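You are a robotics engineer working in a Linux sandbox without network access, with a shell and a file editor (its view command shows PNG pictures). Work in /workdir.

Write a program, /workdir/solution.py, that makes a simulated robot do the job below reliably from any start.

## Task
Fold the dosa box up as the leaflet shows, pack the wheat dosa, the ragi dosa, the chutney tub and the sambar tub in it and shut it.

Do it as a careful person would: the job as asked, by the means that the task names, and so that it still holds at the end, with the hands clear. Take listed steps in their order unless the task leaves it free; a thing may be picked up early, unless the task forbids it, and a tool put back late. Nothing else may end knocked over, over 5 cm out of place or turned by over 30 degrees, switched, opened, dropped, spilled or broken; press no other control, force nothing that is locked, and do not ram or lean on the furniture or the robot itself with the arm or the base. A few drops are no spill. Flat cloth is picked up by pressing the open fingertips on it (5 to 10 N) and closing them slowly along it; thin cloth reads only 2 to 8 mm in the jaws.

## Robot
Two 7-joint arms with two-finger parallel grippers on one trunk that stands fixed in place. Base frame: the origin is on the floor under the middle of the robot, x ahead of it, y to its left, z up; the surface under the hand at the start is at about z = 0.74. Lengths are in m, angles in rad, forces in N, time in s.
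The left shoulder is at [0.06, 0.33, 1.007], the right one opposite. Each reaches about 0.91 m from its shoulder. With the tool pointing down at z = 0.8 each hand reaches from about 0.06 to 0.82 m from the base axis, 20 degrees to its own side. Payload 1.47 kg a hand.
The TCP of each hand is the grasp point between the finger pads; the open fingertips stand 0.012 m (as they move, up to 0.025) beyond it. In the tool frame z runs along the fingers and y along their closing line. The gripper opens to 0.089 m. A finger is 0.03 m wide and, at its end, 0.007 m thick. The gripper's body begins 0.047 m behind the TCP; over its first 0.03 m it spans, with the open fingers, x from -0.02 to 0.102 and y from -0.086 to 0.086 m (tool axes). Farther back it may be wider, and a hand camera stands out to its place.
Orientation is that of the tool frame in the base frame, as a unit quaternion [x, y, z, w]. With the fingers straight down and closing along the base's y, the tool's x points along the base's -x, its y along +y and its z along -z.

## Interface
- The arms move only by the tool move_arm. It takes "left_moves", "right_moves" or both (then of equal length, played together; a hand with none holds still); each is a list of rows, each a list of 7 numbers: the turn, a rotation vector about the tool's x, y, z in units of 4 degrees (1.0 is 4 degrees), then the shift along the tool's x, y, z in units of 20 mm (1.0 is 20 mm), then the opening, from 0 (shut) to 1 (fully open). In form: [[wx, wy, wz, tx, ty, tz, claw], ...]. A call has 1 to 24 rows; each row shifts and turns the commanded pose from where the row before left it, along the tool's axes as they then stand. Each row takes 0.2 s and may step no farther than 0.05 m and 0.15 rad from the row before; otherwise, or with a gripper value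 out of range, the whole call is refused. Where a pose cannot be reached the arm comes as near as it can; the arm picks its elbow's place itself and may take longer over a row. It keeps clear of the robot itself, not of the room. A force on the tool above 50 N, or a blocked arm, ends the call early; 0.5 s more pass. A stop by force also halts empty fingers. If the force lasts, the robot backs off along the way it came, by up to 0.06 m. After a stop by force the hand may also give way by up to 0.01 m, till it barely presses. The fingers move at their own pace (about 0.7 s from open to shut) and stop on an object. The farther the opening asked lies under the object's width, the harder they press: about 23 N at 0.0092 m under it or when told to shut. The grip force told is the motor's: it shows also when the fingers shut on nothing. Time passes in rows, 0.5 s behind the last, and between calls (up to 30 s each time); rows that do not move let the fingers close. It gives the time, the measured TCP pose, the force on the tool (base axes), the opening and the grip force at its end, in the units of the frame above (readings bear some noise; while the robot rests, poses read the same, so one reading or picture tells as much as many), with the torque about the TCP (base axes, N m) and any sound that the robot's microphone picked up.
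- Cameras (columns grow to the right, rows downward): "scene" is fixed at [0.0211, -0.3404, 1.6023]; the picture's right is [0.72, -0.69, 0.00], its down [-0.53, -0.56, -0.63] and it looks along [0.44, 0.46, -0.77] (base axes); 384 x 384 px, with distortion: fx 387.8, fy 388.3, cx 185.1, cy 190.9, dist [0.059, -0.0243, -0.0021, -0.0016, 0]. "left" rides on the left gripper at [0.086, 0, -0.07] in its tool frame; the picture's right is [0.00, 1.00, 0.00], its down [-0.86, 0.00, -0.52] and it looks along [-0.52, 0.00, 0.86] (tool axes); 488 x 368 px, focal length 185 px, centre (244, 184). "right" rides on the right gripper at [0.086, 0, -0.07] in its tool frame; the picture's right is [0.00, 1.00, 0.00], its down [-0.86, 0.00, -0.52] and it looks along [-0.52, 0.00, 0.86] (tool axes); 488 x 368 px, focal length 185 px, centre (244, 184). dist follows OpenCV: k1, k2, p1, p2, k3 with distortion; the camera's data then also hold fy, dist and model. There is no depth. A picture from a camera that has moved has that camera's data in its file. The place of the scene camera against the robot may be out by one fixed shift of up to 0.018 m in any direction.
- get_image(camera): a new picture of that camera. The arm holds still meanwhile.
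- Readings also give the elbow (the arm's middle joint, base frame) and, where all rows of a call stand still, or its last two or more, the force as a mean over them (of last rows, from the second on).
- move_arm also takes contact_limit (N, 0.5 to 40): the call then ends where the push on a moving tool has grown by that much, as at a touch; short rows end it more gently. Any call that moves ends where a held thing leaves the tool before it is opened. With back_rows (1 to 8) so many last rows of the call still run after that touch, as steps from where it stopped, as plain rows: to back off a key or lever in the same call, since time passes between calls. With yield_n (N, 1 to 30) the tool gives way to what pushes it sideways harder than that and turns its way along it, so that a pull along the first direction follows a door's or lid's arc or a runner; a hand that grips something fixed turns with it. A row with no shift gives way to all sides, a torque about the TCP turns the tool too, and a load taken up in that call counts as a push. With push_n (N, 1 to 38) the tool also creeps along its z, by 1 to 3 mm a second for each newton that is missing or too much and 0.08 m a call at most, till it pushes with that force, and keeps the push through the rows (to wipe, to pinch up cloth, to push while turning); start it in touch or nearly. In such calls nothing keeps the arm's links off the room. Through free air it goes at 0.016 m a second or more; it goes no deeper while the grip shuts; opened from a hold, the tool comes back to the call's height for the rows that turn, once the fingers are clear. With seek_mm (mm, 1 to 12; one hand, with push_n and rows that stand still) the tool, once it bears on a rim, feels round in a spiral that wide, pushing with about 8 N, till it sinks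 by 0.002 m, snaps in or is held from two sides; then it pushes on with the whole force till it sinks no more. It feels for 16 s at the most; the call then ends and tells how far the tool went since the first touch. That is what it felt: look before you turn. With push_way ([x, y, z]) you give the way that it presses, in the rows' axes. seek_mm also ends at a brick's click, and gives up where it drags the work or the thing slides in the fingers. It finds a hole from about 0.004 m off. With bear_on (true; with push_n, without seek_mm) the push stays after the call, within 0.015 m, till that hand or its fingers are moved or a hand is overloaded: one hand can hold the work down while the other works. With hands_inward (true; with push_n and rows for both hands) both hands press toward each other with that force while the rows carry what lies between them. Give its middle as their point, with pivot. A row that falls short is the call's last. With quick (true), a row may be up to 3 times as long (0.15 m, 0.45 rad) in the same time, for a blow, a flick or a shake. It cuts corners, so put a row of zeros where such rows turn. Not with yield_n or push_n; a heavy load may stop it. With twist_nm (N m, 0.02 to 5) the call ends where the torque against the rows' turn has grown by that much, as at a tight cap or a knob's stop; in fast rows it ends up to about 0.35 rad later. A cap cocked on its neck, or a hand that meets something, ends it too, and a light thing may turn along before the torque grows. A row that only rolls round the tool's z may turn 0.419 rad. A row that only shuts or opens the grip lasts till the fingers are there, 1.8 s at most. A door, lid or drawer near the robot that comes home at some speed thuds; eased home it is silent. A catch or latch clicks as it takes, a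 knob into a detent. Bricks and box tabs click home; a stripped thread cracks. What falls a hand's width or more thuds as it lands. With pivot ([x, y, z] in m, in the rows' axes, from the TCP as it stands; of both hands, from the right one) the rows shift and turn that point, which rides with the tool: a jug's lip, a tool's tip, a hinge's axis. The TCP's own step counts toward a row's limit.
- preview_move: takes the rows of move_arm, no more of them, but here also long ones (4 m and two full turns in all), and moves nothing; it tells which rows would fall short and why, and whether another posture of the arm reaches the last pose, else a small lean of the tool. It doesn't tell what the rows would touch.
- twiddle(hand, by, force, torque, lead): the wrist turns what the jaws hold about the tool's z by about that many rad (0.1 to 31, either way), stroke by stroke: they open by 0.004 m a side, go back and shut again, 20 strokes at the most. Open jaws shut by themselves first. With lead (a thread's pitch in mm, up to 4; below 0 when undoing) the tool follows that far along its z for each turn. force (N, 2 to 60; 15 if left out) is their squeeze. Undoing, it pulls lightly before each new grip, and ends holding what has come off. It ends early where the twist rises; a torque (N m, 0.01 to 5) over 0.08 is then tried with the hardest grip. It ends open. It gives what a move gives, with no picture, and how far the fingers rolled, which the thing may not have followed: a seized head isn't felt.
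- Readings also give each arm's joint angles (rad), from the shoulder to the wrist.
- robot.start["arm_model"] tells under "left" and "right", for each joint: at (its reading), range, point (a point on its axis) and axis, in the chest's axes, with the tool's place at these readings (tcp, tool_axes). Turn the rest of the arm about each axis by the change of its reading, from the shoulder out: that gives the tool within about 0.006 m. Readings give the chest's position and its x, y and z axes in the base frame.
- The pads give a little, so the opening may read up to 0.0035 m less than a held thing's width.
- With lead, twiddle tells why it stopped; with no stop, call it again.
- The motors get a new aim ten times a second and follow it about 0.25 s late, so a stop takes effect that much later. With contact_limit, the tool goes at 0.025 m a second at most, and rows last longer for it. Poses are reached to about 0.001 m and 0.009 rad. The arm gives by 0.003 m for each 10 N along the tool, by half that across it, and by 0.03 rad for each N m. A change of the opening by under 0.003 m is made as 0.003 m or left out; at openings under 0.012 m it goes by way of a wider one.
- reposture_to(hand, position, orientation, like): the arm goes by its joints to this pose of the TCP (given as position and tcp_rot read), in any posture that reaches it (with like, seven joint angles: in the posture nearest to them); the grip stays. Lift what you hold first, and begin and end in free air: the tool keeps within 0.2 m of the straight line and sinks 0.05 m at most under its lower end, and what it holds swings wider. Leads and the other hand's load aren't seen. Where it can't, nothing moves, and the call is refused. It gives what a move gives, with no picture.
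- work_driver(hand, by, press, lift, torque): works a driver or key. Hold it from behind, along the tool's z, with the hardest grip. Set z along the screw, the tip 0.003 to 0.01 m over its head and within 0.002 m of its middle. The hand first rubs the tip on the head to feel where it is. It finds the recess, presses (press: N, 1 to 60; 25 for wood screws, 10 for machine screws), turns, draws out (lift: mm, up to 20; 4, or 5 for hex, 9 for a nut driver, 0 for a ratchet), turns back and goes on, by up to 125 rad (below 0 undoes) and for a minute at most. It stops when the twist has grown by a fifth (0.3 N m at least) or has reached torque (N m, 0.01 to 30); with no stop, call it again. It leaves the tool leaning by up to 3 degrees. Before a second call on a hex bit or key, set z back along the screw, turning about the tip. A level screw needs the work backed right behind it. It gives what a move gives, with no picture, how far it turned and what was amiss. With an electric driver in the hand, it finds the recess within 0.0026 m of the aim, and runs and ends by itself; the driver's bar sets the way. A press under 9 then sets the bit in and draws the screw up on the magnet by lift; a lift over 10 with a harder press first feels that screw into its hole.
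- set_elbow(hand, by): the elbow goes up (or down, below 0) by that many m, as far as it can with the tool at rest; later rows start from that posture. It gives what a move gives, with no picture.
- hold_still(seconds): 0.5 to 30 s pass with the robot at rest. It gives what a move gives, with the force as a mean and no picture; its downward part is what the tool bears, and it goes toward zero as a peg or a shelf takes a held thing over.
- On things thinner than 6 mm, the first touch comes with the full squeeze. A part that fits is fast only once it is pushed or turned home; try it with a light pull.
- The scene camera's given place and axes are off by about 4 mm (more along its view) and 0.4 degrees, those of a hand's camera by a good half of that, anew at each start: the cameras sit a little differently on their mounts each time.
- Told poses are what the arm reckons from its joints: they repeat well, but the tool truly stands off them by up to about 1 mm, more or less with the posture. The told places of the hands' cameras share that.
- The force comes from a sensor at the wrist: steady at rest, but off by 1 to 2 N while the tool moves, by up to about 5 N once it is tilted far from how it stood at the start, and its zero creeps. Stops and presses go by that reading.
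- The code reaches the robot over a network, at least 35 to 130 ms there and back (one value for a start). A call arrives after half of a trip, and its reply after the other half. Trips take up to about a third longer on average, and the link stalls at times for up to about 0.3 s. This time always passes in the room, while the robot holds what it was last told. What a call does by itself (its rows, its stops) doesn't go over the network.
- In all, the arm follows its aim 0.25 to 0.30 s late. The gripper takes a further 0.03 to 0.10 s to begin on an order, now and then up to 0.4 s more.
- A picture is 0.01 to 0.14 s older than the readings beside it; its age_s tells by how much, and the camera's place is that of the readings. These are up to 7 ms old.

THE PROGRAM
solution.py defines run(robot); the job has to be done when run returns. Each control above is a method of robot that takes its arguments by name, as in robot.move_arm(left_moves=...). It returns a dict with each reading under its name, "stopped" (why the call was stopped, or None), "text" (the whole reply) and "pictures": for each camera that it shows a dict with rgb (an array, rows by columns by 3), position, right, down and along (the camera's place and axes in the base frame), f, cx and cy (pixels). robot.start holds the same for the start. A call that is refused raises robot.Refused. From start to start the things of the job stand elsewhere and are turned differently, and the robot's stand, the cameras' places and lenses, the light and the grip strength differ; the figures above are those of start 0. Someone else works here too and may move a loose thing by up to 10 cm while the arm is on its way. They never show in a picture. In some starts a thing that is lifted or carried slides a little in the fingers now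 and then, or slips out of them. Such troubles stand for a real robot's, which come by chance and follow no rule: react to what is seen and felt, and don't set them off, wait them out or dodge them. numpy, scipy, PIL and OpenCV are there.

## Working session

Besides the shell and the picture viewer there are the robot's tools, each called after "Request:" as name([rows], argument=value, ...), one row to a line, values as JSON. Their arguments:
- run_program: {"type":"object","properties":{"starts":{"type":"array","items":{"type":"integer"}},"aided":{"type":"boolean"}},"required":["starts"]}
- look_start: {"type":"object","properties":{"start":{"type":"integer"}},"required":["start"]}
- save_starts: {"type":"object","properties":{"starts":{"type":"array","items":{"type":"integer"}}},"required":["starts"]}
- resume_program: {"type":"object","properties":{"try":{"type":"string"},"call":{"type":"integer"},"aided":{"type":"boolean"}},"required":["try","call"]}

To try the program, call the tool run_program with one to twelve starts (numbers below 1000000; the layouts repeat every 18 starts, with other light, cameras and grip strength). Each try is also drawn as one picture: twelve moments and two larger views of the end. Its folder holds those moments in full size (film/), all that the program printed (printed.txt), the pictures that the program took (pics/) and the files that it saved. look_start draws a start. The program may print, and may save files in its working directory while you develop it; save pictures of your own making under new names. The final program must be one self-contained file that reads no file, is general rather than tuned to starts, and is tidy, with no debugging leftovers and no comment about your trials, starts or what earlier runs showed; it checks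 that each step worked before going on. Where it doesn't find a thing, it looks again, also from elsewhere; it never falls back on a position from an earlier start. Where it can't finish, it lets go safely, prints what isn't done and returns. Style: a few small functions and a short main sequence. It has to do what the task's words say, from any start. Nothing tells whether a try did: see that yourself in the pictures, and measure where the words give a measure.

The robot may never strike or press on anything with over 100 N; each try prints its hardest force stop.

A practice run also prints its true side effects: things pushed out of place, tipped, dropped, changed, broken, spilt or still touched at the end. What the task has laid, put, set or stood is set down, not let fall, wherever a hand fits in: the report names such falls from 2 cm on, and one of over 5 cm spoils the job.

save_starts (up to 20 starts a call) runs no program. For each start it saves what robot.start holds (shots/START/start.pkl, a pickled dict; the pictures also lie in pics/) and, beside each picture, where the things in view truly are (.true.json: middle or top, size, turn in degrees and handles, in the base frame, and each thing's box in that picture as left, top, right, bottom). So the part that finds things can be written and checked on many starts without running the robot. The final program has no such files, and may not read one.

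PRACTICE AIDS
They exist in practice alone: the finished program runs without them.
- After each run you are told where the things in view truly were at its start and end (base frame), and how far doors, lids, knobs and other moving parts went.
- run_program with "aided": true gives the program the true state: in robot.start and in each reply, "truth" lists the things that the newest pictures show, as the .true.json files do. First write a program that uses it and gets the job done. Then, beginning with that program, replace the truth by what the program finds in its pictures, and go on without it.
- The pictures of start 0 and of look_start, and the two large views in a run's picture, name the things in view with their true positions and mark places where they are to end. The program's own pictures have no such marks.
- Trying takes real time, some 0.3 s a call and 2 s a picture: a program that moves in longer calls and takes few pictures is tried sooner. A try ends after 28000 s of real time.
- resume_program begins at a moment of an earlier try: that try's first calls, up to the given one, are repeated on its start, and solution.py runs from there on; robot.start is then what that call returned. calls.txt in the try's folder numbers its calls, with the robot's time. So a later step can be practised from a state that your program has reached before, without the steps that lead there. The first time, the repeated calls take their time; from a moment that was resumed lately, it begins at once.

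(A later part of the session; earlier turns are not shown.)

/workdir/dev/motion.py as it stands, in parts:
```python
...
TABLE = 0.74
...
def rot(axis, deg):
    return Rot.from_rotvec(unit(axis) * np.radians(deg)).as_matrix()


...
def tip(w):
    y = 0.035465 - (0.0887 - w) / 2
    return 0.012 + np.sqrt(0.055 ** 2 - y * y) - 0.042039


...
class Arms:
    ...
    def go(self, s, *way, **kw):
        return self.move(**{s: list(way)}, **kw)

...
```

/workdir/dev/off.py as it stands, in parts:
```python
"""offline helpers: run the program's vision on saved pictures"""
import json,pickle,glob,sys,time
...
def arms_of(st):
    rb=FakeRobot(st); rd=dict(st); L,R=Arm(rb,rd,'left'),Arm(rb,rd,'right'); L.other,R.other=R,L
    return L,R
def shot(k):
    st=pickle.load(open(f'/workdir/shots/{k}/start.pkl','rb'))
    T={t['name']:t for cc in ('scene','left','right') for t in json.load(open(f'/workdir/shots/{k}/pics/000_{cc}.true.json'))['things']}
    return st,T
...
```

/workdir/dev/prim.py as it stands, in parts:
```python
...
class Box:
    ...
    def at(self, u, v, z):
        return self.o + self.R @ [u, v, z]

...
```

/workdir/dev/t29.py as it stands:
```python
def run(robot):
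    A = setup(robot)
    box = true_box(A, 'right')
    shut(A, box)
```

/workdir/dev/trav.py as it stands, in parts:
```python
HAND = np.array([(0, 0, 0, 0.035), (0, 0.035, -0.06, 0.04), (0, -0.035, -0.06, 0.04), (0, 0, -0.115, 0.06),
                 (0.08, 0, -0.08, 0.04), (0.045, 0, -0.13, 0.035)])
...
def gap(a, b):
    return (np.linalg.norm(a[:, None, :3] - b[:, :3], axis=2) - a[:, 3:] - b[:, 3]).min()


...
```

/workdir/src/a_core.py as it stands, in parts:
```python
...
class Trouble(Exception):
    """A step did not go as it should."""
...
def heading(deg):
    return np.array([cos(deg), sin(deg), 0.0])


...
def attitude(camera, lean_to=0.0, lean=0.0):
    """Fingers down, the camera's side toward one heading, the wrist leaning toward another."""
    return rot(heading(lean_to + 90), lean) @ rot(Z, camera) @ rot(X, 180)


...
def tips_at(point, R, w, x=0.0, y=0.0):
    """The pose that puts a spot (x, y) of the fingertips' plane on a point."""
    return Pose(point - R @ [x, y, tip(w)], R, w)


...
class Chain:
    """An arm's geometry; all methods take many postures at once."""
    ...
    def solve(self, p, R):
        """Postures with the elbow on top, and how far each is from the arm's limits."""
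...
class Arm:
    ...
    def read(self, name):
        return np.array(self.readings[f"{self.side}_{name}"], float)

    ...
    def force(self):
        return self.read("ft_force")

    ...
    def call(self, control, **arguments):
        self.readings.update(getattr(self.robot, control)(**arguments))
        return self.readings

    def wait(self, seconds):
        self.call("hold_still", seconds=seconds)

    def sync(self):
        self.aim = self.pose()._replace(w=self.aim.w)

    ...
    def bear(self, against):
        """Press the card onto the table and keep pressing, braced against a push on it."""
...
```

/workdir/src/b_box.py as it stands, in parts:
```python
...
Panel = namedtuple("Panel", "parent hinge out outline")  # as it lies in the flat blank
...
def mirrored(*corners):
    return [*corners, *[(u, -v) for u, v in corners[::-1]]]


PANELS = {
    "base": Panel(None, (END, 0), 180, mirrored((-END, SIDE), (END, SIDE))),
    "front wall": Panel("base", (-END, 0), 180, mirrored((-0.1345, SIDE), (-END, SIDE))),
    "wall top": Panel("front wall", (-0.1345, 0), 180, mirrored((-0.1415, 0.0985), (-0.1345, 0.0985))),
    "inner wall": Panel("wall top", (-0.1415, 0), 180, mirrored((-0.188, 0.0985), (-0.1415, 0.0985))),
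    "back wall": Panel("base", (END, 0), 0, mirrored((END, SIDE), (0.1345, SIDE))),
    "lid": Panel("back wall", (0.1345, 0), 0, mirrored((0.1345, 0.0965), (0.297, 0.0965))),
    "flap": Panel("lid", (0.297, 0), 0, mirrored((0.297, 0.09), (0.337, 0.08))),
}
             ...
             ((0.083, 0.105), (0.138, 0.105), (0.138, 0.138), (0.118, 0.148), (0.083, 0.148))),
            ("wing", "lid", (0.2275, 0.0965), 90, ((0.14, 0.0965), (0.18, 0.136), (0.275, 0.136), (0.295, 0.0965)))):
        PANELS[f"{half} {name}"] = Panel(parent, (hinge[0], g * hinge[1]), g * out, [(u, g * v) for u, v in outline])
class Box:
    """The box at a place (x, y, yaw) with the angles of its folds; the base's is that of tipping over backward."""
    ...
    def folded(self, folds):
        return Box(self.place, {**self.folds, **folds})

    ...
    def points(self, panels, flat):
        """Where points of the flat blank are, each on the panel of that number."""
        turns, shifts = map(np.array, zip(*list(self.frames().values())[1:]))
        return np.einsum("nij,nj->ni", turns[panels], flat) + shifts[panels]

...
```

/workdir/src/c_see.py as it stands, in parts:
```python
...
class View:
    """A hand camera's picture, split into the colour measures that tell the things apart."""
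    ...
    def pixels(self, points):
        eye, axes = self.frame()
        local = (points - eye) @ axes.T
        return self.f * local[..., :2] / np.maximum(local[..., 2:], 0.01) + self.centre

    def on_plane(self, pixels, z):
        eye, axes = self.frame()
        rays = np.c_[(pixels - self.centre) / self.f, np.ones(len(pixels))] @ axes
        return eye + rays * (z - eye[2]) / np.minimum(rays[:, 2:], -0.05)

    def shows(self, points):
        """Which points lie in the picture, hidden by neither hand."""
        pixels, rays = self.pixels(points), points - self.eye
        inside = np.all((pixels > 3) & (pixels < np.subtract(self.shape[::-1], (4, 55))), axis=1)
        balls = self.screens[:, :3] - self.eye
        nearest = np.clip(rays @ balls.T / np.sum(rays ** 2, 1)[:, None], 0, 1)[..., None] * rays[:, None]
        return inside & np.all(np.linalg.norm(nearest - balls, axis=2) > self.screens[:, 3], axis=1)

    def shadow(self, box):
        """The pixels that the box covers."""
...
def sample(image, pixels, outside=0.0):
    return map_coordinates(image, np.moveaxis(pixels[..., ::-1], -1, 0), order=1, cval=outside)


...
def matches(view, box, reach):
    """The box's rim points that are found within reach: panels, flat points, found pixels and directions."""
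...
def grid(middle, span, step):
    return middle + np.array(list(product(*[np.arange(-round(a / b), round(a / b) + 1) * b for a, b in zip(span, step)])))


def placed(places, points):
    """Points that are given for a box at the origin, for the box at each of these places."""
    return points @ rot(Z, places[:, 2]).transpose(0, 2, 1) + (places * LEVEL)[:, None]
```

View /tmp/m.png

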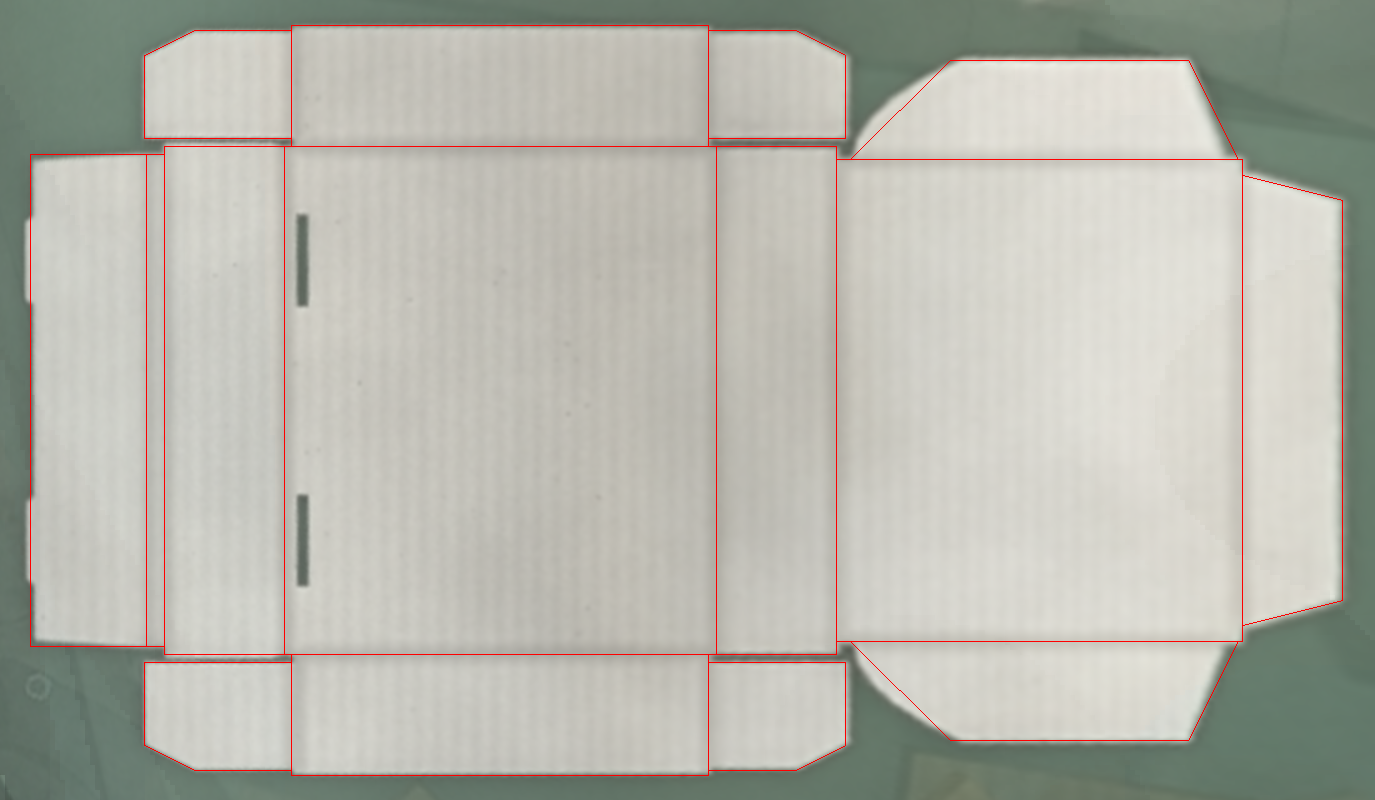

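```bash
cd /workdir; cat > /tmp/t.py <<'E'
exec(open('/workdir/dev/off.py').read())
from collections import defaultdict
D=defaultdict(list); TR={}
for k in range(18):
    st,T=shot(k)
    if 'dosa box lid flap' not in T: continue
    c=np.array(T['dosa box']['centre'][:2]); d=np.array(T['dosa box lid flap']['centre'][:2])-c
    yaw=np.degrees(np.arctan2(d[1],d[0])); Rm=rot(Z,yaw)[:2,:2]; TR[k]=np.r_[c,yaw]
    for n,t in T.items():
        if n.startswith('dosa box '):
            for key in ('centre','pivot','handles','top'):
                if key in t: D[n[9:],key].append((np.array(t[key]).reshape(-1,3)[0,:2]-c)@Rm*1000)
for key in sorted(D): print(key,len(D[key]),np.mean(D[key],0).round(1))
E
python /tmp/t.py; python - <<'E'
import cv2,numpy as np
im=cv2.imread('/tmp/avg.png').astype(float)
g=2*im[...,1]-im[...,0]-im[...,2]; L=im[...,1]
res=.4
def prof(a,lo,hi,off,sg):
    return ' '.join('%.1f:%.0f'%(off+sg*i*res,a[i]) for i in range(lo,hi,2))
print('front L',prof(L[330:470].mean(0),22,44,-200,1)); print('front g',prof(g[330:470].mean(0),22,44,-200,1))
print('flap L',prof(L[330:470].mean(0),1332,1356,-200,1)); print('flap g',prof(g[330:470].mean(0),1332,1356,-200,1))
for c in (165,147,284,716,836,1242): print('crease',prof(L[330:470].mean(0),c-10,c+12,-200,1))
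E
```

```text
('back wall', 'centre') 1 [110.9   0. ]
('back wall', 'pivot') 1 [86.1 -0.5]
('inside', 'top') 1 [ 1.2 -0.7]
('left back ear', 'centre') 1 [110.1 125.2]
('left back ear', 'handles') 1 [130.1 116.1]
('left back ear', 'pivot') 1 [ 82.9 126.1]
('left lid wing', 'centre') 1 [218.5 115.2]
('left lid wing', 'handles') 1 [230.1 129.7]
('left lid wing', 'pivot') 1 [216.2  97. ]
('left side', 'centre') 1 [ -0.8 125.2]
('left side', 'pivot') 1 [ -0.6 101.4]
('lid', 'centre') 1 [216.4   0.7]
('lid', 'pivot') 1 [134.6   0.3]
('lid flap', 'centre') 1 [317.1  -0. ]
('lid flap', 'handles') 1 [329.4   0.2]
('lid flap', 'pivot') 1 [297.1   0.8]
('right back ear', 'centre') 1 [ 110.7 -125.4]
('right back ear', 'handles') 1 [ 130.3 -121.1]
('right back ear', 'pivot') 1 [  83.1 -126.7]
('right lid wing', 'centre') 1 [ 219.9 -115.5]
('right lid wing', 'handles') 1 [ 230.8 -129.1]
('right lid wing', 'pivot') 1 [215.9 -96.9]
('right side', 'centre') 1 [   0.1 -126.4]
('right side', 'pivot') 1 [  -0.4 -101.7]
front L -191.2:115 -190.4:114 -189.6:113 -188.8:110 -188.0:112 -187.2:134 -186.4:169 -185.6:192 -184.8:197 -184.0:199 -183.2:201
front g -191.2:27 -190.4:27 -189.6:26 -188.8:24 -188.0:21 -187.2:17 -186.4:13 -185.6:10 -184.8:8 -184.0:7 -183.2:7
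flap L 332.8:216 333.6:211 334.4:202 335.2:189 336.0:173 336.8:156 337.6:141 338.4:129 339.2:122 340.0:118 340.8:117 341.6:118
flap g 332.8:12 333.6:13 334.4:14 335.2:16 336.0:19 336.8:21 337.6:23 338.4:25 339.2:27 340.0:29 340.8:31 341.6:32
crease -138.0:192 -137.2:194 -136.4:194 -135.6:193 -134.8:189 -134.0:185 -133.2:183 -132.4:184 -131.6:188 -130.8:193 -130.0:197
crease -145.2:203 -144.4:201 -143.6:197 -142.8:194 -142.0:189 -141.2:186 -140.4:184 -139.6:186 -138.8:189 -138.0:192 -137.2:194
crease -90.4:198 -89.6:195 -88.8:190 -88.0:186 -87.2:182 -86.4:180 -85.6:180 -84.8:182 -84.0:185 -83.2:189 -82.4:194
crease 82.4:181 83.2:178 84.0:175 84.8:173 85.6:172 86.4:172 87.2:172 88.0:174 88.8:177 89.6:181 90.4:183
crease 130.4:183 131.2:180 132.0:177 132.8:175 133.6:174 134.4:174 135.2:176 136.0:178 136.8:181 137.6:183 138.4:186
crease 292.8:204 293.6:202 294.4:200 295.2:200 296.0:200 296.8:201 297.6:203 298.4:206 299.2:209 300.0:212 300.8:215
```

```bash
cd /workdir; python - <<'E'
s=open('src/b_box.py').read()
s=s.replace('''    "inner wall": Panel("wall top", (-0.1415, 0), 180, mirrored((-0.188, 0.0985), (-0.1415, 0.0985))),''',
'''    "inner wall": Panel("wall top", (-0.1415, 0), 180, mirrored(
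        (-0.1877, 0.039), (-0.1905, 0.04), (-0.1905, 0.072), (-0.1877, 0.073), (-0.1877, 0.0962), (-0.1415, 0.0985))),''')
s=s.replace('mirrored((0.297, 0.09), (0.337, 0.08))','mirrored((0.297, 0.0925), (0.3375, 0.0805))')
s=s.replace('''90, ((0.14, 0.0965), (0.18, 0.136), (0.275, 0.136), (0.295, 0.0965)))):''','''90,
             ((0.14, 0.0965), (0.147, 0.1125), (0.16, 0.125), (0.181, 0.1365), (0.277, 0.1365), (0.292, 0.0965)))):''')
open('src/b_box.py','w').write(s)
E
cat > /tmp/t.py <<'E'
exec(open('/workdir/dev/off.py').read())
res=.0004; us=np.arange(-.2,.35,res); vs=np.arange(.16,-.16,-res); U,V=np.meshgrid(us,vs)
acc=np.zeros((*U.shape,3)); n=np.zeros(U.shape); E=[]; RES={}
for k in range(1,18):
  for j,side in enumerate(('left','right')):
    st,T=shot(k); L=arms_of(st)[j]; v=View(L)
    tr=np.r_[T['dosa box']['centre'][:2],T['dosa box']['yaw']+90]
    b=fit([v],Box(tr),True)
    E.append(np.r_[(b.place-tr)*[1000,1000,1],L.mount*1000])
    pa,fl,px,ac=matches(v,b,3)
    P=b.points(pa,fl); off=np.sum((px-v.pixels(P))*ac,1)*np.linalg.norm(P-v.eye,axis=1)/185*1000
    for a,f,o in zip(pa,fl,off): RES.setdefault((list(PANELS)[a].replace('left ','').replace('right ',''),round(f[0]/.03),round(abs(f[1])/.03)),[]).append(o)
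    if j: continue
    P=np.c_[U.ravel(),V.ravel(),np.full(U.size,.003)]@b.R.T+b.o
    px=v.pixels(P).astype(np.float32).reshape(*U.shape,2)
    ok=cv2.resize(v.shows(P.reshape(*U.shape,3)[::5,::5].reshape(-1,3)).reshape(U[::5,::5].shape).astype(np.uint8),U.shape[::-1],interpolation=cv2.INTER_NEAREST)>0
    w=ok/np.linalg.norm(P-v.eye,axis=1).reshape(U.shape)**4
    acc+=cv2.remap(st['pictures']['left']['rgb'].astype(np.float32),px[...,0],px[...,1],cv2.INTER_CUBIC)*w[...,None]; n+=w
E=np.array(E); print(E[::2].mean(0).round(1),E[::2].std(0).round(1)); print(E[1::2].mean(0).round(1),E[1::2].std(0).round(1))
print('; '.join('%s %d %d: %.1f'%(*k,np.median(RES[k])) for k in sorted(RES) if len(RES[k])>20))
L=(acc/np.maximum(n,1e-9)[...,None])[330:470,:,1].mean(0)
for c in (165,147,284,716,836,1242): 
    s=L[c-7:c+8]; s=s-np.linspace(s[0],s[-1],15); print('crease %.1f'%(-200+.4*(c-7+np.argmin(s))))
E
python /tmp/t.py
```

```text
[-1.5 -0.7 -0.   0.1  0.4 -0.5 -0.4 -0.9 -0.5] [1.9 1.1 0.4 0.2 0.6 2.4 2.1 0.8 0.5]
[-1.1 -1.6 -0.1  0.3  0.3 -0.2 -0.2 -0.6 -0.5] [1.8 2.1 0.4 0.3 0.6 1.6 1.6 1.9 1.3]
back ear 3 5: 0.0; back ear 4 5: 0.0; back ear 5 4: 0.6; flap 10 3: 0.7; flap 11 0: 0.0; flap 11 1: 0.0; flap 11 2: 0.0; flap 11 3: 0.0; front ear -5 4: 0.7; front ear -5 5: 0.0; front ear -4 5: 0.0; front ear -3 5: 0.0; inner wall -6 1: -0.5; inner wall -6 2: 0.0; inner wall -6 3: 0.0; inner wall -5 3: 0.5; lid 10 3: 1.0; side -3 5: -0.5; side -2 5: 0.0; side -1 5: 0.0; side 0 5: 0.0; side 1 5: 0.0; side 2 5: 0.0; side 3 5: -0.6; wing 5 4: 0.0; wing 6 4: 0.0; wing 6 5: 0.6; wing 7 5: 0.7; wing 8 5: 0.7; wing 9 4: -0.8; wing 9 5: 0.7; wing 10 3: 0.7; wing 10 4: -0.6
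crease -133.6
crease -140.8
crease -86.4
crease 86.4
crease 134.0
crease 296.4
```

```bash
cd /workdir; cat > /tmp/t.py <<'E'
exec(open('/workdir/dev/off.py').read())
for k in range(0,18):
    st,T=shot(k); R=arms_of(st)[1]; v=View(R); out=[]
    def stat(P):
        s=v.shows(P); px=v.pixels(P[s])
        if s.sum()<5: return '   -   '
        a,b=sample(v.tint,px),sample(v.warmth,px)
        return '%5.2f~%.2f %5.2f~%.2f'%(np.median(a),a.std(),np.median(b),b.std())
    for n in ('wheat dosa','ragi dosa'):
        t=T[n]; out.append(stat(np.array(t['centre'])+grid(np.zeros(3),(.05,.008,0),(.004,.002,1))@rot(Z,t['yaw']).T))
    for n in ('chutney tub','sambar tub'):
        t=T[n]; out.append(stat(np.array(t['centre'])+.017*Z+np.array([.017*heading(a) for a in range(0,360,10)])))
    w,r=np.array(T['wheat dosa']['centre']),np.array(T['ragi dosa']['centre'])
    out.append(stat(r+(r-w)*.6-.015*Z+grid(np.zeros(3),(.07,.006,0),(.004,.002,1))@rot(Z,T['ragi dosa']['yaw']).T))
    b=T['dosa box']; out.append(stat(Box((*b['centre'][:2],b['yaw']+90)).at(0,0,0)+grid(np.zeros(3),(.08,.08,0),(.01,.01,1))))
    print('%2d'%k,' | '.join(out))
E
python /tmp/t.py
```

```text
 0  0.26~0.02  0.74~0.06 | -0.01~0.02  0.57~0.03 |  1.20~0.15  0.27~0.04 |  0.38~0.18  1.55~0.33 |  0.12~0.02  0.52~0.05 |  0.02~0.01  0.01~0.00
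 1  0.21~0.01  0.68~0.05 | -0.04~0.02  0.52~0.03 |  1.10~0.11  0.22~0.03 |  0.52~0.18  1.66~0.30 |  0.17~0.25  0.62~0.20 |  0.00~0.00 -0.00~0.01
 2  0.28~0.02  0.70~0.07 |  0.03~0.02  0.59~0.03 |  1.05~0.14  0.26~0.04 |  0.53~0.17  1.65~0.30 |  0.18~0.02  0.62~0.03 |  0.05~0.00  0.04~0.01
 3  0.24~0.03  0.72~0.05 | -0.04~0.02  0.57~0.04 |  0.74~0.19  0.13~0.04 |  0.42~0.15  1.63~0.29 |  0.07~0.02  0.49~0.06 |  0.01~0.00  0.03~0.01
 4  0.26~0.01  0.70~0.05 |  0.00~0.02  0.57~0.03 |  1.01~0.20  0.23~0.09 |  0.31~0.14  1.39~0.27 |  0.15~0.02  0.56~0.03 |  0.03~0.01  0.00~0.01
 5  0.27~0.02  0.70~0.06 | -0.02~0.02  0.55~0.04 |  1.20~0.14  0.21~0.04 |  0.23~0.11  1.33~0.28 |  0.09~0.02  0.48~0.06 |  0.03~0.01  0.00~0.02
 6  0.26~0.03  0.70~0.05 | -0.03~0.02  0.47~0.03 |  1.03~0.18  0.09~0.05 |  0.41~0.20  1.57~0.34 |  0.12~0.03  0.48~0.02 |  0.01~0.01 -0.11~0.04
 7  0.26~0.02  0.71~0.06 | -0.02~0.02  0.55~0.03 |  1.16~0.16  0.22~0.04 |  0.24~0.11  1.38~0.25 |  0.12~0.02  0.56~0.04 |  0.03~0.01  0.01~0.01
 8  0.25~0.03  0.71~0.05 | -0.03~0.02  0.53~0.02 |  1.16~0.18  0.23~0.07 |  0.49~0.16  1.68~0.29 |  0.12~0.02  0.53~0.02 |  0.03~0.01  0.00~0.01
 9  0.26~0.03  0.82~0.06 | -0.01~0.02  0.62~0.05 |  0.90~0.16  0.19~0.03 |  0.51~0.26  1.75~0.45 |  0.11~0.02  0.59~0.06 |  0.03~0.01  0.05~0.00
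10  0.25~0.02  0.72~0.06 | -0.01~0.02  0.61~0.05 |  1.04~0.13  0.24~0.04 |  0.37~0.08  1.32~0.21 |  0.16~0.01  0.63~0.03 |  0.05~0.01 -0.01~0.00
11  0.26~0.04  0.62~0.06 | -0.02~0.03  0.44~0.03 |  1.14~0.13  0.06~0.03 |  0.65~0.19  1.75~0.33 |  0.11~0.02  0.40~0.06 |  0.02~0.02 -0.11~0.02
12  0.26~0.02  0.75~0.05 | -0.03~0.02  0.59~0.03 |  1.20~0.15  0.27~0.03 |  0.32~0.14  1.54~0.30 |  0.11~0.02  0.60~0.04 |  0.03~0.01  0.05~0.01
13  0.28~0.04  0.77~0.06 | -0.01~0.03  0.57~0.04 |  1.23~0.13  0.22~0.04 |  0.61~0.16  1.81~0.28 |  0.13~0.03  0.55~0.05 |  0.02~0.01 -0.02~0.01
14  0.24~0.03  0.65~0.06 | -0.04~0.02  0.51~0.03 |  1.03~0.17  0.17~0.04 |  0.58~0.23  1.75~0.38 |  0.10~0.02  0.51~0.05 |  0.00~0.01 -0.06~0.01
15  0.23~0.02  0.69~0.05 | -0.02~0.02  0.54~0.04 |  0.94~0.14  0.18~0.03 |  0.02~0.06  0.89~0.17 |  0.11~0.01  0.52~0.02 |  0.03~0.01  0.02~0.00
16  0.25~0.02  0.71~0.05 | -0.03~0.02  0.54~0.03 |  1.19~0.16  0.23~0.04 |  0.53~0.18  1.71~0.32 |  0.10~0.02  0.50~0.02 |  0.02~0.00  0.02~0.01
17  0.25~0.03  0.70~0.05 | -0.03~0.02  0.56~0.03 |  1.05~0.15  0.21~0.05 |  0.36~0.17  1.47~0.30 |  0.11~0.02  0.50~0.05 |  0.02~0.01 -0.00~0.01
```

```bash
cd /workdir; cat >> src/c_see.py <<'E'


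def scan(view, box, name, angles):
    """The box with that fold at whichever of these angles explains the picture best."""
    def merit(trial):
        marks = sum(np.clip(f(view, trial, np.array([-1.0, 0, 1]))[-1].max(1, initial=0), 0, 1.5).sum()
                    for f in (outline_marks, edge_marks))
        return marks - 0.02 * np.sum(view.table * view.shadow(trial))

    linked = ("base", "back wall") if name == "base" else (name,)
    return max((box.folded(dict.fromkeys(linked, angle)) for angle in angles), key=merit)


def blobs(mask, least):
    """The outlines of a mask's patches, the largest first."""
    mask = cv2.morphologyEx(mask.astype(np.uint8), cv2.MORPH_OPEN, np.ones((least, least)))
    return sorted(cv2.findContours(mask, cv2.RETR_EXTERNAL, cv2.CHAIN_APPROX_NONE)[0], key=cv2.contourArea, reverse=True)


class Room:
    """The table from above: how far each spot is from the board and from what stands tall."""

    CELL = 0.005
    CELLS = grid(np.array([0.55, 0, TABLE]), (0.55, 0.9, 0), (CELL, CELL, 1)).reshape(221, 361, 3)

    def __init__(self, views, box):
        table, wood, covered = np.zeros((3, *self.CELLS.shape[:2]), bool)
        for view in views:
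            pixels = view.pixels(self.CELLS)
            shown = view.shows(self.CELLS.reshape(-1, 3)).reshape(table.shape)
            table |= shown & (sample(view.table, pixels) > 0.5)
            wood |= shown & (sample(view.warmth, pixels) > 0.35)
            covered |= sample(cv2.dilate(view.shadow(box), np.ones((9, 9))), pixels) > 0
        self.front = self.CELLS[np.argmax(cv2.erode(table.astype(np.uint8), np.ones((1, 41))).any(1)), 0, 0]
        beyond = self.CELLS[..., 0] > self.front + 0.01
        patches = blobs(wood & ~table & beyond, 3)
        if not patches:
            raise Trouble("the board is not in view")
        board = cv2.fillConvexPoly(np.zeros(table.shape, np.uint8), cv2.convexHull(patches[0]), 1)
        self.board_middle = self.CELLS[board > 0].mean(0)
        tall = beyond & ~table & ~covered & (cv2.dilate(board, np.ones((7, 7))) == 0)
        tall = cv2.morphologyEx(tall.astype(np.uint8), cv2.MORPH_OPEN, np.ones((5, 5)))
        self.board, self.tall = [(distance_transform_edt(m == 0) - distance_transform_edt(m)) * self.CELL
                                 for m in (board, tall)]

    def distance(self, field, points):
        return sample(field, ((points - self.CELLS[0, 0]) / self.CELL)[..., 1::-1], outside=0.1)

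    def around(self, balls):
        """The least room between these balls and the leaflet or the walls."""
        return np.min(self.distance(self.tall, balls[..., :3]) - balls[..., 3], axis=-1)

    def ground(self, points):
        """How far these points are from all else that is on the table."""
        return np.minimum(self.distance(self.board, points), self.distance(self.tall, points)).min(-1)


Food = namedtuple("Food", "length width height tint warmth grip spot")  # grip in N, spot in the box
FOODS = {
    "wheat dosa": Food(0.128, 0.033, 0.031, (0.185, 0.45), (0.45, 1.05), 2.5, (0.003, 0.055)),
    "ragi dosa": Food(0.128, 0.033, 0.031, (-0.2, 0.05), (0.33, 0.85), 2.5, (0.003, 0.006)),
    "chutney tub": Food(0.051, 0.051, 0.034, (0.55, 3), (-0.3, 0.8), 6, (0.037, -0.052)),
    "sambar tub": Food(0.051, 0.051, 0.034, (-0.4, 1.5), (0.95, 4), 6, (-0.028, -0.052)),
}


def find_food(view, food, support):
    """The middle of a food's underside and the heading of its length, or None; support gives the height under a spot."""
    tint, warmth = cv2.blur(view.tint, (3, 3)), cv2.blur(view.warmth, (3, 3))
    mask = (food.tint[0] < tint) & (tint < food.tint[1]) & (food.warmth[0] < warmth) & (warmth < food.warmth[1])
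    for patch in blobs(mask & (view.light > 25), 5)[:4]:
        z = TABLE
        for _ in range(2):
            outline = view.on_plane(patch[:, 0], z + food.height / 2)[:, :2]
            middle, size, turn = cv2.minAreaRect(outline.astype(np.float32))
            z = support(np.r_[middle, TABLE])
        if 0.75 < max(size) / food.length < 1.6 and 0.6 < min(size) / food.width < 1.5:
            return np.r_[middle, z], turn + 90 * (size[1] > size[0])
    return None
E
cat > src/d_plan.py <<'E'


# ---------------------------------------------------------------- planning

HOVER, AMPLE = 0.9, 0.02  # the TCP's height between jobs; the margin of reach and room that is enough
PARK = {"left": np.array([0.32, 0.48, 0.97]), "right": np.array([0.40, -0.28, 0.97])}
HERE = np.zeros((1, 3))


def over(pose, height=HOVER):
    return pose._replace(p=np.r_[pose.p[:2], max(pose.p[2], height)])


def parked(arm, up=0.0):
    return Pose(PARK[arm.side] + up * Z, attitude(0), 0.0)


def margins(room, arm, places, poses):
    """How much reach and room an arm has on its way through poses, for the box at each place; and its balls."""
    poses = [over(poses[0]), *poses]
    p = placed(places, np.array([pose.p for pose in poses]))
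    R = rot(Z, places[:, 2])[:, None] @ np.array([pose.R for pose in poses])
    q, limits = arm.chain.solve(p.reshape(-1, 3), R.reshape(-1, 3, 3))
    balls = arm.chain.balls(q).reshape(len(places), -1, 4)
    leaps = np.abs(np.diff(q.reshape(len(places), -1, 7), axis=1)).max((1, 2))
    margin = np.minimum(limits.reshape(len(places), -1).min(1), room.around(balls) + 0.01) - (leaps > 2.5)
    tips = [p + R @ [x, y * (w / 2 + 0.006), tip(w)] for p, R, w in poses for x in (-0.015, 0.015) for y in (-1, 1)]
    low = np.array([point for point in tips if point[2] < TABLE + 0.012])
    if len(low):
        margin = np.minimum(margin, room.ground(placed(places, low)))
    return margin, balls


def options(cell, move, box, places):
    """Each way to make a move (the working arm, how it works, what the other hand does), with its margins."""
    for arm in cell.arms:
        helps = None
        for how in move.ways:
            margin, balls = margins(cell.room, arm, places, move.poses(box, how))
            if not move.helps or margin.max() < -0.02:
                yield margin - (1 if move.helps else 0), arm, how, None
                continue
            helps = helps or [(aid, *margins(cell.room, arm.other, places, move.helping(box, aid))) for aid in move.helps
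                              if move.admits(box, aid)]
            for aid, its_margin, its_balls in helps:
                yield np.min([margin, its_margin, gap(balls, its_balls) + 0.015], axis=0), arm, how, aid


def choose(cell, move):
    """The best way to make a move with the box where it is."""
    margin, *choice = max(options(cell, move, cell.box, HERE), key=lambda option: min(option[0][0], 2 * AMPLE))
    return margin[0], *choice


def place_for(cell, moves, box):
    """The nearest place at which the box, folded like this, can have all these moves made."""
    box, now = Box(folds=box.folds), cell.box.place
    places = np.r_[[now], grid(np.array([0.45, 0.12, 30]), (0.16, 0.24, 78), (0.013, 0.016, 6))]
    cost = np.linalg.norm((places - now) * [1, 1, 0.003], axis=1)
    places, cost = places[np.argsort(cost)], np.sort(cost)
    room = np.minimum(cell.room.ground(placed(places, box.rim()[::4])), places[:, 0] - cell.room.front - 0.025)
    merit = np.full(len(places), -np.inf)
    for some in np.array_split(np.flatnonzero(room > 0), max(np.sum(room > 0) // 150, 1)):
        margin = np.minimum(room[some], AMPLE)
        for move in moves:
            alive = margin - 0.02 * cost[some] > max(merit.max(), -0.02)
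            some, margin = some[alive], margin[alive]
            if len(some):
                margin = np.minimum(margin, np.max([o[0] for o in options(cell, move, box, places[some])], axis=0))
        merit[some] = margin - 0.02 * cost[some]
    if merit.max() < -0.015:
        raise Trouble("there is no room on the table to work on the box")
    return places[np.argmax(merit)]


def is_free(cell, arm, postures, others):
    """Whether the arm keeps as clear on its way through these postures as it is at their ends."""
    path = np.concatenate([np.linspace(a, b, 3 + int(np.abs(b - a).max() / 0.1)) for a, b in zip(postures, postures[1:])])
    balls = arm.chain.balls(path)
    room = [gap(balls, others), np.min(balls[:, :7, 2] - balls[:, :7, 3], axis=1) - TABLE - 0.05]
    if cell.room:
        room += [gap(balls, cell.box.balls()), cell.room.around(balls)]
    return room[0][-1] > -0.025 and all(r.min() > min(r[0], r[-1], 0.03) - 0.008 for r in room)


def posture(arm, pose):
    return arm.chain.solve(pose.p[None], pose.R[None])[0][0]


def route(cell, arm, start, goal, others):
    """Postures that lead an arm from start to goal, or None."""
    ways = [[goal]]
    for up in (0, 0.1):
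        early, late = (np.r_[posture(arm, parked(arm, up))[:6], q[6]] for q in (start, goal))
        ways += [[early, goal], [late, goal], [early, late, goal]]
    return next((way for way in ways if is_free(cell, arm, [start, *way], others)), None)


def routes(cell, goals):
    """The steps (arm, posture) that bring the arms to these postures past each other."""
    aside = [(arm, np.r_[posture(arm, parked(arm))[:6], arm.read("joint angles")[6]]) for arm in goals]
    for first in [[], *[[step] for step in aside], aside]:
        for order in (list(goals.items()), list(goals.items())[::-1]):
            now, steps = {arm: arm.read("joint angles") for arm in cell.arms}, []
            for arm, goal in first + order:
                way = route(cell, arm, now[arm], goal, arm.other.chain.balls(now[arm.other][None])[0])
                if way is None:
                    break
                steps += [(arm, q) for q in way]
                now[arm] = goal
            else:
                return steps
    raise Trouble("the arms find no free way")


def travel(cell, goals):
    """Bring hands over their poses, high enough to clear the box."""
    height = max(HOVER, cell.box.rim()[:, 2].max() + 0.05)
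    for arm in goals:
        if arm.aim.p[2] < height - 0.005:
            arm.go(over(arm.aim, height))
    for arm, q in routes(cell, {arm: posture(arm, over(pose, height)) for arm, pose in goals.items()}):
        if np.abs(q - arm.read("joint angles")).max() > 0.03:
            points, _, tool = arm.chain.forward(q[None])
            arm.call("reposture_to", hand=arm.side, position=points[0, 7].tolist(),
                     orientation=Rot.from_matrix(tool[0]).as_quat().tolist(), like=q.tolist())
            arm.sync()
    for arm, pose in goals.items():
        if abs(arm.aim.w - pose.w) > 0.002:
            arm.go(Pose(w=pose.w))
E
cat > src/e_moves.py <<'E'


# ---------------------------------------------------------------- the moves

class Move:
    """One piece of work: its ways, the working hand's chief poses in each, and how it is performed."""

    ways, helps = [None], []

    def outcome(self, box):
        """The box as it should be afterwards, and the folds to measure with the angles they may have."""
        return box, {}


class Held(Move):
    """A move for which the other hand presses the card onto the table at one of some spots."""

    push = np.zeros(3)

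    def hold_at(self, *spots):
        self.helps = list(product(spots, range(0, 360, 45)))

    def helping(self, box, aid):
        spot, toward = aid
        R = box.attitude(toward, toward, 15)
        return [tips_at(box.at(*spot, CARD + 0.006), R, 0.0)]

    def admits(self, box, aid):
        p, R, _ = self.helping(box, aid)[0]
        return gap(np.c_[p + Chain.HAND[1:, :3] @ R.T, Chain.HAND[1:, 3]], box.balls()) > -0.005

    def brace(self, arm, box, aid):
        arm.go(*self.helping(box, aid))
        arm.bear(box.R @ self.push)


class Fork:
    """Poses of open fingers whose narrow sides face a crease: r runs outward from it, z up from the table."""

    WIDTH = 0.05

    def __init__(self, box, name, inward, along):
        panel = PANELS[name]
        self.out, self.along = box.R @ heading(panel.out), box.R @ heading(panel.out + 90)
        self.o = box.at(*panel.hinge, 0) + along * self.along
        self.R, self.side = box.attitude(panel.out + 180 * inward), 1 if inward else -1

    def pose(self, r, z, finger=0, roll=0.0, yaw=0.0):
        across = finger * (self.WIDTH / 2 + 0.0025)
        return tips_at(self.o + r * self.out + across * self.along + z * Z, rot(Z, yaw) @ rot(self.out, roll) @ self.R,
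                       self.WIDTH, 0.015 * self.side, across * np.sign(self.along @ self.R[:, 1]))

    def arc(self, radius, deg):
        """Against the outer face of the panel, which stands at this angle."""
        return self.pose(radius * cos(deg) + CARD / 2 * sin(deg), CARD / 2 * (1 - cos(deg)) + radius * sin(deg))

    def offset(self, arm, *place):
        return arm.pose().p - self.pose(*place).p


def press_edge(arm, fork, length, first, push):
    """Feel for the table beside a panel, then press one finger on the panel's edge; gives how far out that was."""
    arm.go(fork.pose(length + 0.009, 0.005, *first))
    arm.sync()
    arm.run(fork.pose(length + 0.009, -0.004, *first), step=0.001, contact_limit=3)
    floor = fork.offset(arm, length + 0.009, 0, *first)[2]
    if floor > 0.002:
        raise Trouble("the fingers did not come down on the table")
    arm.sync()
    rises = 0.0003 * push["push_n"] * max((arm.aim.p - arm.chain.shoulder) @ fork.out, 0)  # as the arm gives
    fork.o = fork.o + (floor - rises) * Z
    arm.go(fork.pose(length + 0.009, 0.0002 + rises, *first), fork.pose(length + 0.002, 0.0002 + rises, *first))
    arm.go(fork.pose(length + 0.002, 0.0002, *first), STAY, STAY, **push)
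    for _ in range(5):
        felt = fork.offset(arm, length, 0, *first) @ fork.out
        if felt < -0.008:
            break
        if arm.force() @ fork.out > 0.75 * push["push_n"]:
            return felt
        arm.go(STAY, STAY, STAY, **push)
    raise Trouble("the finger missed the card's edge")


def lift_edge(arm, fork, length, force, rise):
    """Raise a flat panel: one finger presses on its edge and rises, then the other takes over from lower down."""
    roll, yaw = np.degrees(np.array([rise, 0.0035]) / (fork.WIDTH + 0.005))
    push = dict(push_n=force, push_way=[fork.side, 0, 0])
    felt = press_edge(arm, fork, length, (1, 0, yaw), push)

    def out(z):
        return 0.002 + np.sqrt(length ** 2 - z ** 2)

    arm.go(*[fork.pose(out(rise * t), 0.0002 + 1.06 * rise * t, 1, roll * t, yaw)
             for t in (0.05, 0.15, 0.3, 0.5, 0.75, 1)], **push)
    arm.go(*[fork.pose(out(rise), 0.0002 + 1.06 * rise, 1, roll, yaw * t) for t in (0.5, 0)],
           *[fork.pose(out(rise), 0.0008, -1, roll, -yaw * t) for t in (0.3, 0.6, 1)], **push)
    heights = rise + (length * sin(48) - rise) * np.linspace(0, 1, 8 + int(length / 0.018))[1:] ** (1 + 1.6 * length)
    arm.go(*[fork.pose(out(z), z - rise + 0.0008, -1, roll * max(0, 1 - k / 3), -yaw * np.clip(2 - k / 3, 0, 1))
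             for k, z in enumerate(heights, 1)], **push)
    arm.sync()
    fork.o = fork.o + felt * fork.out


class Crease(Held):
    """Raise a panel and bend it so far past its angle that it springs back to it."""

    def __init__(self, name, length, force, peak, dwell, rest, spots, shifts=(0,)):
        self.name, self.length, self.force, self.peak, self.dwell, self.rest = name, length, force, peak, dwell, rest
        self.ways = [(inward, along) for along in shifts for inward in (False, True)]
        self.push = -4 * heading(PANELS[name].out)
        self.hold_at(*spots)

    def poses(self, box, how):
        fork = Fork(box, self.name, *how)
        return [fork.pose(self.length + 0.009, 0.005), fork.arc(self.length - 0.01, self.peak)]

    def perform(self, arm, box, how):
        fork, radius, angle = Fork(box, self.name, *how), self.length - 0.0095, box.folds.get(self.name, 0)
        if angle < 40:
            lift_edge(arm, fork, self.length, self.force, 0.005 if self.length < 0.06 else 0.01)
        else:
            arm.go(fork.pose(self.length + 0.009, 0.03), fork.arc(radius, min(angle - 15, 50)), step=0.02)
        way = [fork.arc(radius, a) for a in np.linspace(65, self.peak, 2 + int((self.peak - 65) / 20))]
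        arm.go(*way, step=0.008)
        arm.wait(self.dwell)
        arm.go(*way[::-1], fork.pose(self.length, self.length + 0.01), step=0.02)

    def outcome(self, box):
        ears = {name: -16 for name, panel in PANELS.items() if panel.parent == self.name and "ear" in name}
        return box.folded({self.name: self.rest, **ears}), {self.name: np.arange(0.01, 115, 2.5)}


class Ears(Held):
    """Swing a standing side's two ears in with the shut fingers, then set the side upright again."""

    def __init__(self, half):
        self.g, self.half, self.peaks = HALVES[half], half, {"front": 145, "back": 145}
        self.ways = [90 * self.g, -90 * self.g]
        self.hold_at((0, -0.035 * self.g), (0.03, -0.035 * self.g), (-0.03, -0.035 * self.g))

    def ear(self, box, camera, end, deg, z=0.01):
        u = 0.0833 + 0.036 * cos(deg) + 0.0015 * sin(deg) + 0.0065 * np.tanh(4 * sin(deg))
        v = 0.1022 - 0.036 * sin(deg) + 0.0015 * cos(deg) + 0.015 * np.tanh(4 * cos(deg))
        return tips_at(box.at(end * u, self.g * v, z), box.attitude(camera, 90 - 90 * end, 6), 0.0)

    def poses(self, box, camera):
        return [self.ear(box, camera, end, deg) for end in (-1, 1) for deg in (-40, 75, 145)]

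    def perform(self, arm, box, camera):
        for ear, peak in self.peaks.items():
            def at(deg, z=0.01):
                return self.ear(box, camera, 1 if ear == "back" else -1, deg, z)
            arm.go(at(-40, 0.075), at(-40), step=0.03)
            arm.go(*map(at, (-15, 10, 35, 60, 75, 90, 105, 120, 133, peak)), step=0.01)
            arm.wait(4)
            arm.go(*map(at, (120, 105, 90, 75, 65)), at(60, 0.075), step=0.02)
        way = [tips_at(box.at(0, self.g * (SIDE + 0.015 + r), z), box.attitude(camera), 0.0)
               for r, z in ((0.025, 0.075), (0.025, 0.035), (0.01, 0.035), (0, 0.035))]
        arm.go(*way[:3])
        arm.run(way[3], step=0.003, contact_limit=3)
        arm.go(*way[1::-1])

    def outcome(self, box):
        ears = [f"{self.half} {ear} ear" for ear in ("front", "back")]
        return box.folded(dict.fromkeys(ears, 83)), dict.fromkeys(ears, np.arange(-20, 125, 3.5))


class Roll(Held):
    """Push the raised front wall upright, roll the inner wall down behind it and press its tabs home."""

    ways = [90, -90]
    OVER = ((92, 62, 0), (66, 70, 0), (40, 86, 0), (8, 93, 0), (-10, 92, 0), (-23, 85, 0), (-25, 72, 0), (-27, 52, 0))
    DOWN = ((-26, 52, 42), (-27, 44, 38), (-26, 36, 33), (-26, 28, 29), (-27, 17, 29), (-27, 10, 29), (-21, 10, 22.5))
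    LOCKED = dict.fromkeys(["front wall", "wall top", "inner wall", "left side", "right side",
                            "left front ear", "right front ear"], 90)

    def __init__(self):
        self.push, self.clicks = 2 * X, 0
        self.hold_at((0.035, -0.035), (0.035, 0.035), (0.05, 0))

    def finger(self, box, camera, r, z, w):
        """The inner fingertip r outside the front crease and z over the table, in mm."""
        return tips_at(box.at(-END - (r + w / 2) / 1000, 0, z / 1000), box.attitude(camera), w / 1000)

    def poses(self, box, camera):
        return [self.finger(box, camera, *spot) for spot in (self.OVER[0], self.OVER[-1], (-27, 13, 29))]

    def perform(self, arm, box, camera):
        def at(r, z, w):
            return self.finger(box, camera, r, z, w)

        arm.go(at(*self.OVER[0]))
        arm.go(*[at(*spot) for spot in self.OVER[1:]], step=0.008)
        arm.go(*[at(*spot) for spot in self.DOWN], step=0.003)
        for r, z in ((-17, 11), (-13, 11), (-8.5, 11)):
            arm.go(Pose(at(r, z, 1.5 - r).p, None, 0.0), STAY, STAY)
        arm.go(Pose(w=0.04))
        arm.go(at(-23, 70, 40), at(-3.5, 75, 0), STAY, STAY, at(-3.5, 56, 0))
        for _ in range(3):
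            arm.go(*[STAY] * 4, push_n=25)
            self.clicks += sum(line.count("click") for line in re.findall(r"heard:.*", arm.readings["text"]))
            if self.clicks >= 2 or arm.force()[2] > 22:
                break
        arm.sync()

    def outcome(self, box):
        return box.folded(self.LOCKED if self.clicks else {"front wall": 52, "wall top": 57, "inner wall": 31}), {}


def pinch(box, how, lean, tipped, w, back=0.0):
    """The fingers round a side wall of the tray, which is tipped backward by an angle."""
    g, camera = how
    turn, hinge = rot(box.R[:, 1], tipped), box.at(END, 0, CARD / 2)
    p, R, _ = tips_at(box.at(0.02 * lean / 45, g * SIDE, 0.019), box.attitude(camera, 180, lean), 0.0)
    return Pose(hinge + turn @ (p - back * R[:, 2] - hinge), turn @ R, w)


def grasp_wall(arm, open_pose):
    arm.go(open_pose, step=0.02)
    arm.go(Pose(w=0.0015))
    if not 0.001 < arm.pose().w < 0.006:
        raise Trouble("the fingers did not get hold of the side wall")


class Slide(Move):
    """Take the box by a standing side and slide it to another place."""

    def __init__(self, box, goal):
        self.goal = goal
        self.ways = [(g, camera) for half, g in HALVES.items() for camera in (0, 180)
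                     if box.folds.get(half + " side", 0) > 70]

    def poses(self, box, how):
        return [pinch(Box(place), how, 0, 0, 0.035) for place in np.linspace(box.place, self.goal, 4)]

    def perform(self, arm, box, how):
        way = self.poses(box, how)
        grasp_wall(arm, way[0])
        arm.go(*[pose._replace(w=None) for pose in way[1:]], STAY, step=0.015)
        arm.go(Pose(w=0.035))

    def outcome(self, box):
        return Box(self.goal, box.folds), {}


class Tip(Move):
    """Take the tray by a side and turn it about the back wall's crease, while the lid lies on the table."""

    ways = [(-1, 0), (1, 0)]

    def __init__(self, *angles):
        self.angles = angles

    def poses(self, box, how):
        start = box.folds.get("base", 0)
        return [pinch(box, how, 45, start, 0.035, 0.05), *[pinch(box, how, 45, a, 0.035) for a in (start, *self.angles)]]

    def perform(self, arm, box, how):
        near, around = self.poses(box, how)[:2]
        arm.go(near)
        grasp_wall(arm, around)
        for start, end in zip((box.folds.get("base", 0), *self.angles), self.angles):
            arm.go(*[pinch(box, how, 45, a, None) for a in np.linspace(start, end, 2 + int(abs(end - start) / 7))[1:]])
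            arm.wait(2)
        arm.go(Pose(w=0.035))
        arm.go(pinch(box, how, 45, self.angles[-1], 0.035, 0.05))

    def outcome(self, box):
        if self.angles[-1]:
            return box.folded({"base": 32, "back wall": 32}), {"base": np.arange(10, 60, 1.5)}
        return box.folded({"base": 0, "back wall": 24, "lid": -1}), {"back wall": np.arange(5, 50, 1.5)}


def on_lid(box, phi, a):
    """A point of the lid's outer face, a from its crease, when lid and back wall together are turned by phi."""
    wall = min(90, phi - np.interp(phi, (35, 95), (0, 7)))
    return box.at(END + WALL * cos(wall) + a * cos(phi) + CARD / 2 * sin(phi), 0,
                  CARD / 2 + WALL * sin(wall) + a * sin(phi) - CARD / 2 * cos(phi))


class Shut(Move):
    """One hand swings the lid over and backs the back wall; the other stops the box and guides the flap in."""

    ways, helps = [90, -90], [180, 0]

    def forward(self, box, R):
        """Which way the tool's y runs toward the box's front."""
        return -np.sign(R[:, 1] @ box.R[:, 0])

    def ridge(self, box, camera, phi, away=0.0):
        """The shut fingers' back against the ridge between lid and flap."""
        lean, up = np.interp(phi, (21, 41), (12, 22)), np.interp(phi, (21, 41), (0.03, 0.02))
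        R = box.attitude(camera, 0, lean)
        return tips_at(on_lid(box, phi, 0.164) + away * box.R[:, 0] + up * R[:, 2], R, 0.0,
                       y=self.forward(box, R) * (0.0055 + 0.2 * up))

    def face(self, box, camera, phi, a, lean, w):
        """The front fingertip on the lid."""
        R = box.attitude(camera, 0, lean)
        edge = w / 2 + 0.0055 * np.clip((180 - phi - lean) / 10, 0, 1)
        return tips_at(on_lid(box, phi, a), R, w, y=self.forward(box, R) * edge)

    def clamp(self, box, camera, ajar, w, behind):
        """The rear fingertip behind the back wall, the front one on the lid."""
        depth = 0.0065 * cos(ajar) + CARD / 2 - (0.0055 + behind) * sin(ajar)
        R = box.attitude(camera, 0, ajar + np.degrees(np.arcsin(depth / w)))
        return tips_at(box.at(0.088 + behind, 0, 0.043), R, w, y=-self.forward(box, R) * w / 2)

    def stop(self, box, camera, u, z):
        return tips_at(box.at(u - 0.015, 0, z), box.attitude(camera), 0.0)

    def poses(self, box, camera):
        return [self.ridge(box, camera, box.folds["back wall"], 0.03), self.face(box, camera, 95, 0.143, 22, 0.0),
                self.face(box, camera, 122, 0.115, 22, 0.088), self.clamp(box, camera, 0, 0.074, 0)]

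    def helping(self, box, camera):
        return [self.stop(box, camera, u, z) for u, z in ((-0.097, 0.035), (-0.118, 0.068))]

    def admits(self, box, camera):
        return True

    def brace(self, arm, box, camera):
        self.camera = camera
        arm.go(self.stop(box, camera, -0.097, 0.035), self.stop(box, camera, -0.089, 0.035), step=0.02)

    def perform(self, arm, box, camera):
        def guide(*spots, step=0.005):
            arm.other.go(*[self.stop(box, self.camera, *spot) for spot in spots], STAY, step=step)

        start = box.folds["back wall"] + box.folds["lid"]
        arm.go(self.ridge(box, camera, start, 0.03))
        arm.go(*[self.ridge(box, camera, phi) for phi in np.linspace(start, 70, 8)],
               *[self.face(box, camera, phi, 0.143, 22, 0.0) for phi in (82, 95)], step=0.02)
        arm.go(self.face(box, camera, 108, 0.135, 22, 0.088), self.face(box, camera, 122, 0.115, 22, 0.088), step=0.008)
        guide((-0.1, 0.045), (-0.118, 0.068), step=0.04)
        arm.go(*[self.face(box, camera, *spot, 0.088) for spot in ((132, 0.1, 20), (144, 0.085, 18), (154, 0.074, 18))],
               self.clamp(box, camera, 19, 0.088, 0.009), step=0.008)
        box = Box(box.place - 0.004 * box.R[:, 0])
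        arm.go(self.clamp(box, camera, 17.5, 0.074, 0), STAY, step=0.0015)
        guide((-0.105, 0.062), (-0.095, 0.06), (-0.085, 0.056), (-0.0755, 0.054))
        arm.go(self.clamp(box, camera, 8, 0.074, 0), STAY, step=0.002)
        guide((-0.09, 0.055), (-0.11, 0.07))
        arm.go(self.clamp(box, camera, -3, 0.074, 0), STAY, STAY, step=0.002)
        arm.by(box.R @ [0.005, 0, 0.02], step=0.02)

    def outcome(self, box):
        shut = dict.fromkeys(["left back ear", "right back ear", "left wing", "right wing", "flap"], 90)
        return Box(box.place - 0.005 * box.R[:, 0], {**box.folds, **shut, "back wall": 89, "lid": 91}), {"lid": np.arange(30.1, 100, 1.5)}
E
```

```text
(no output)
```

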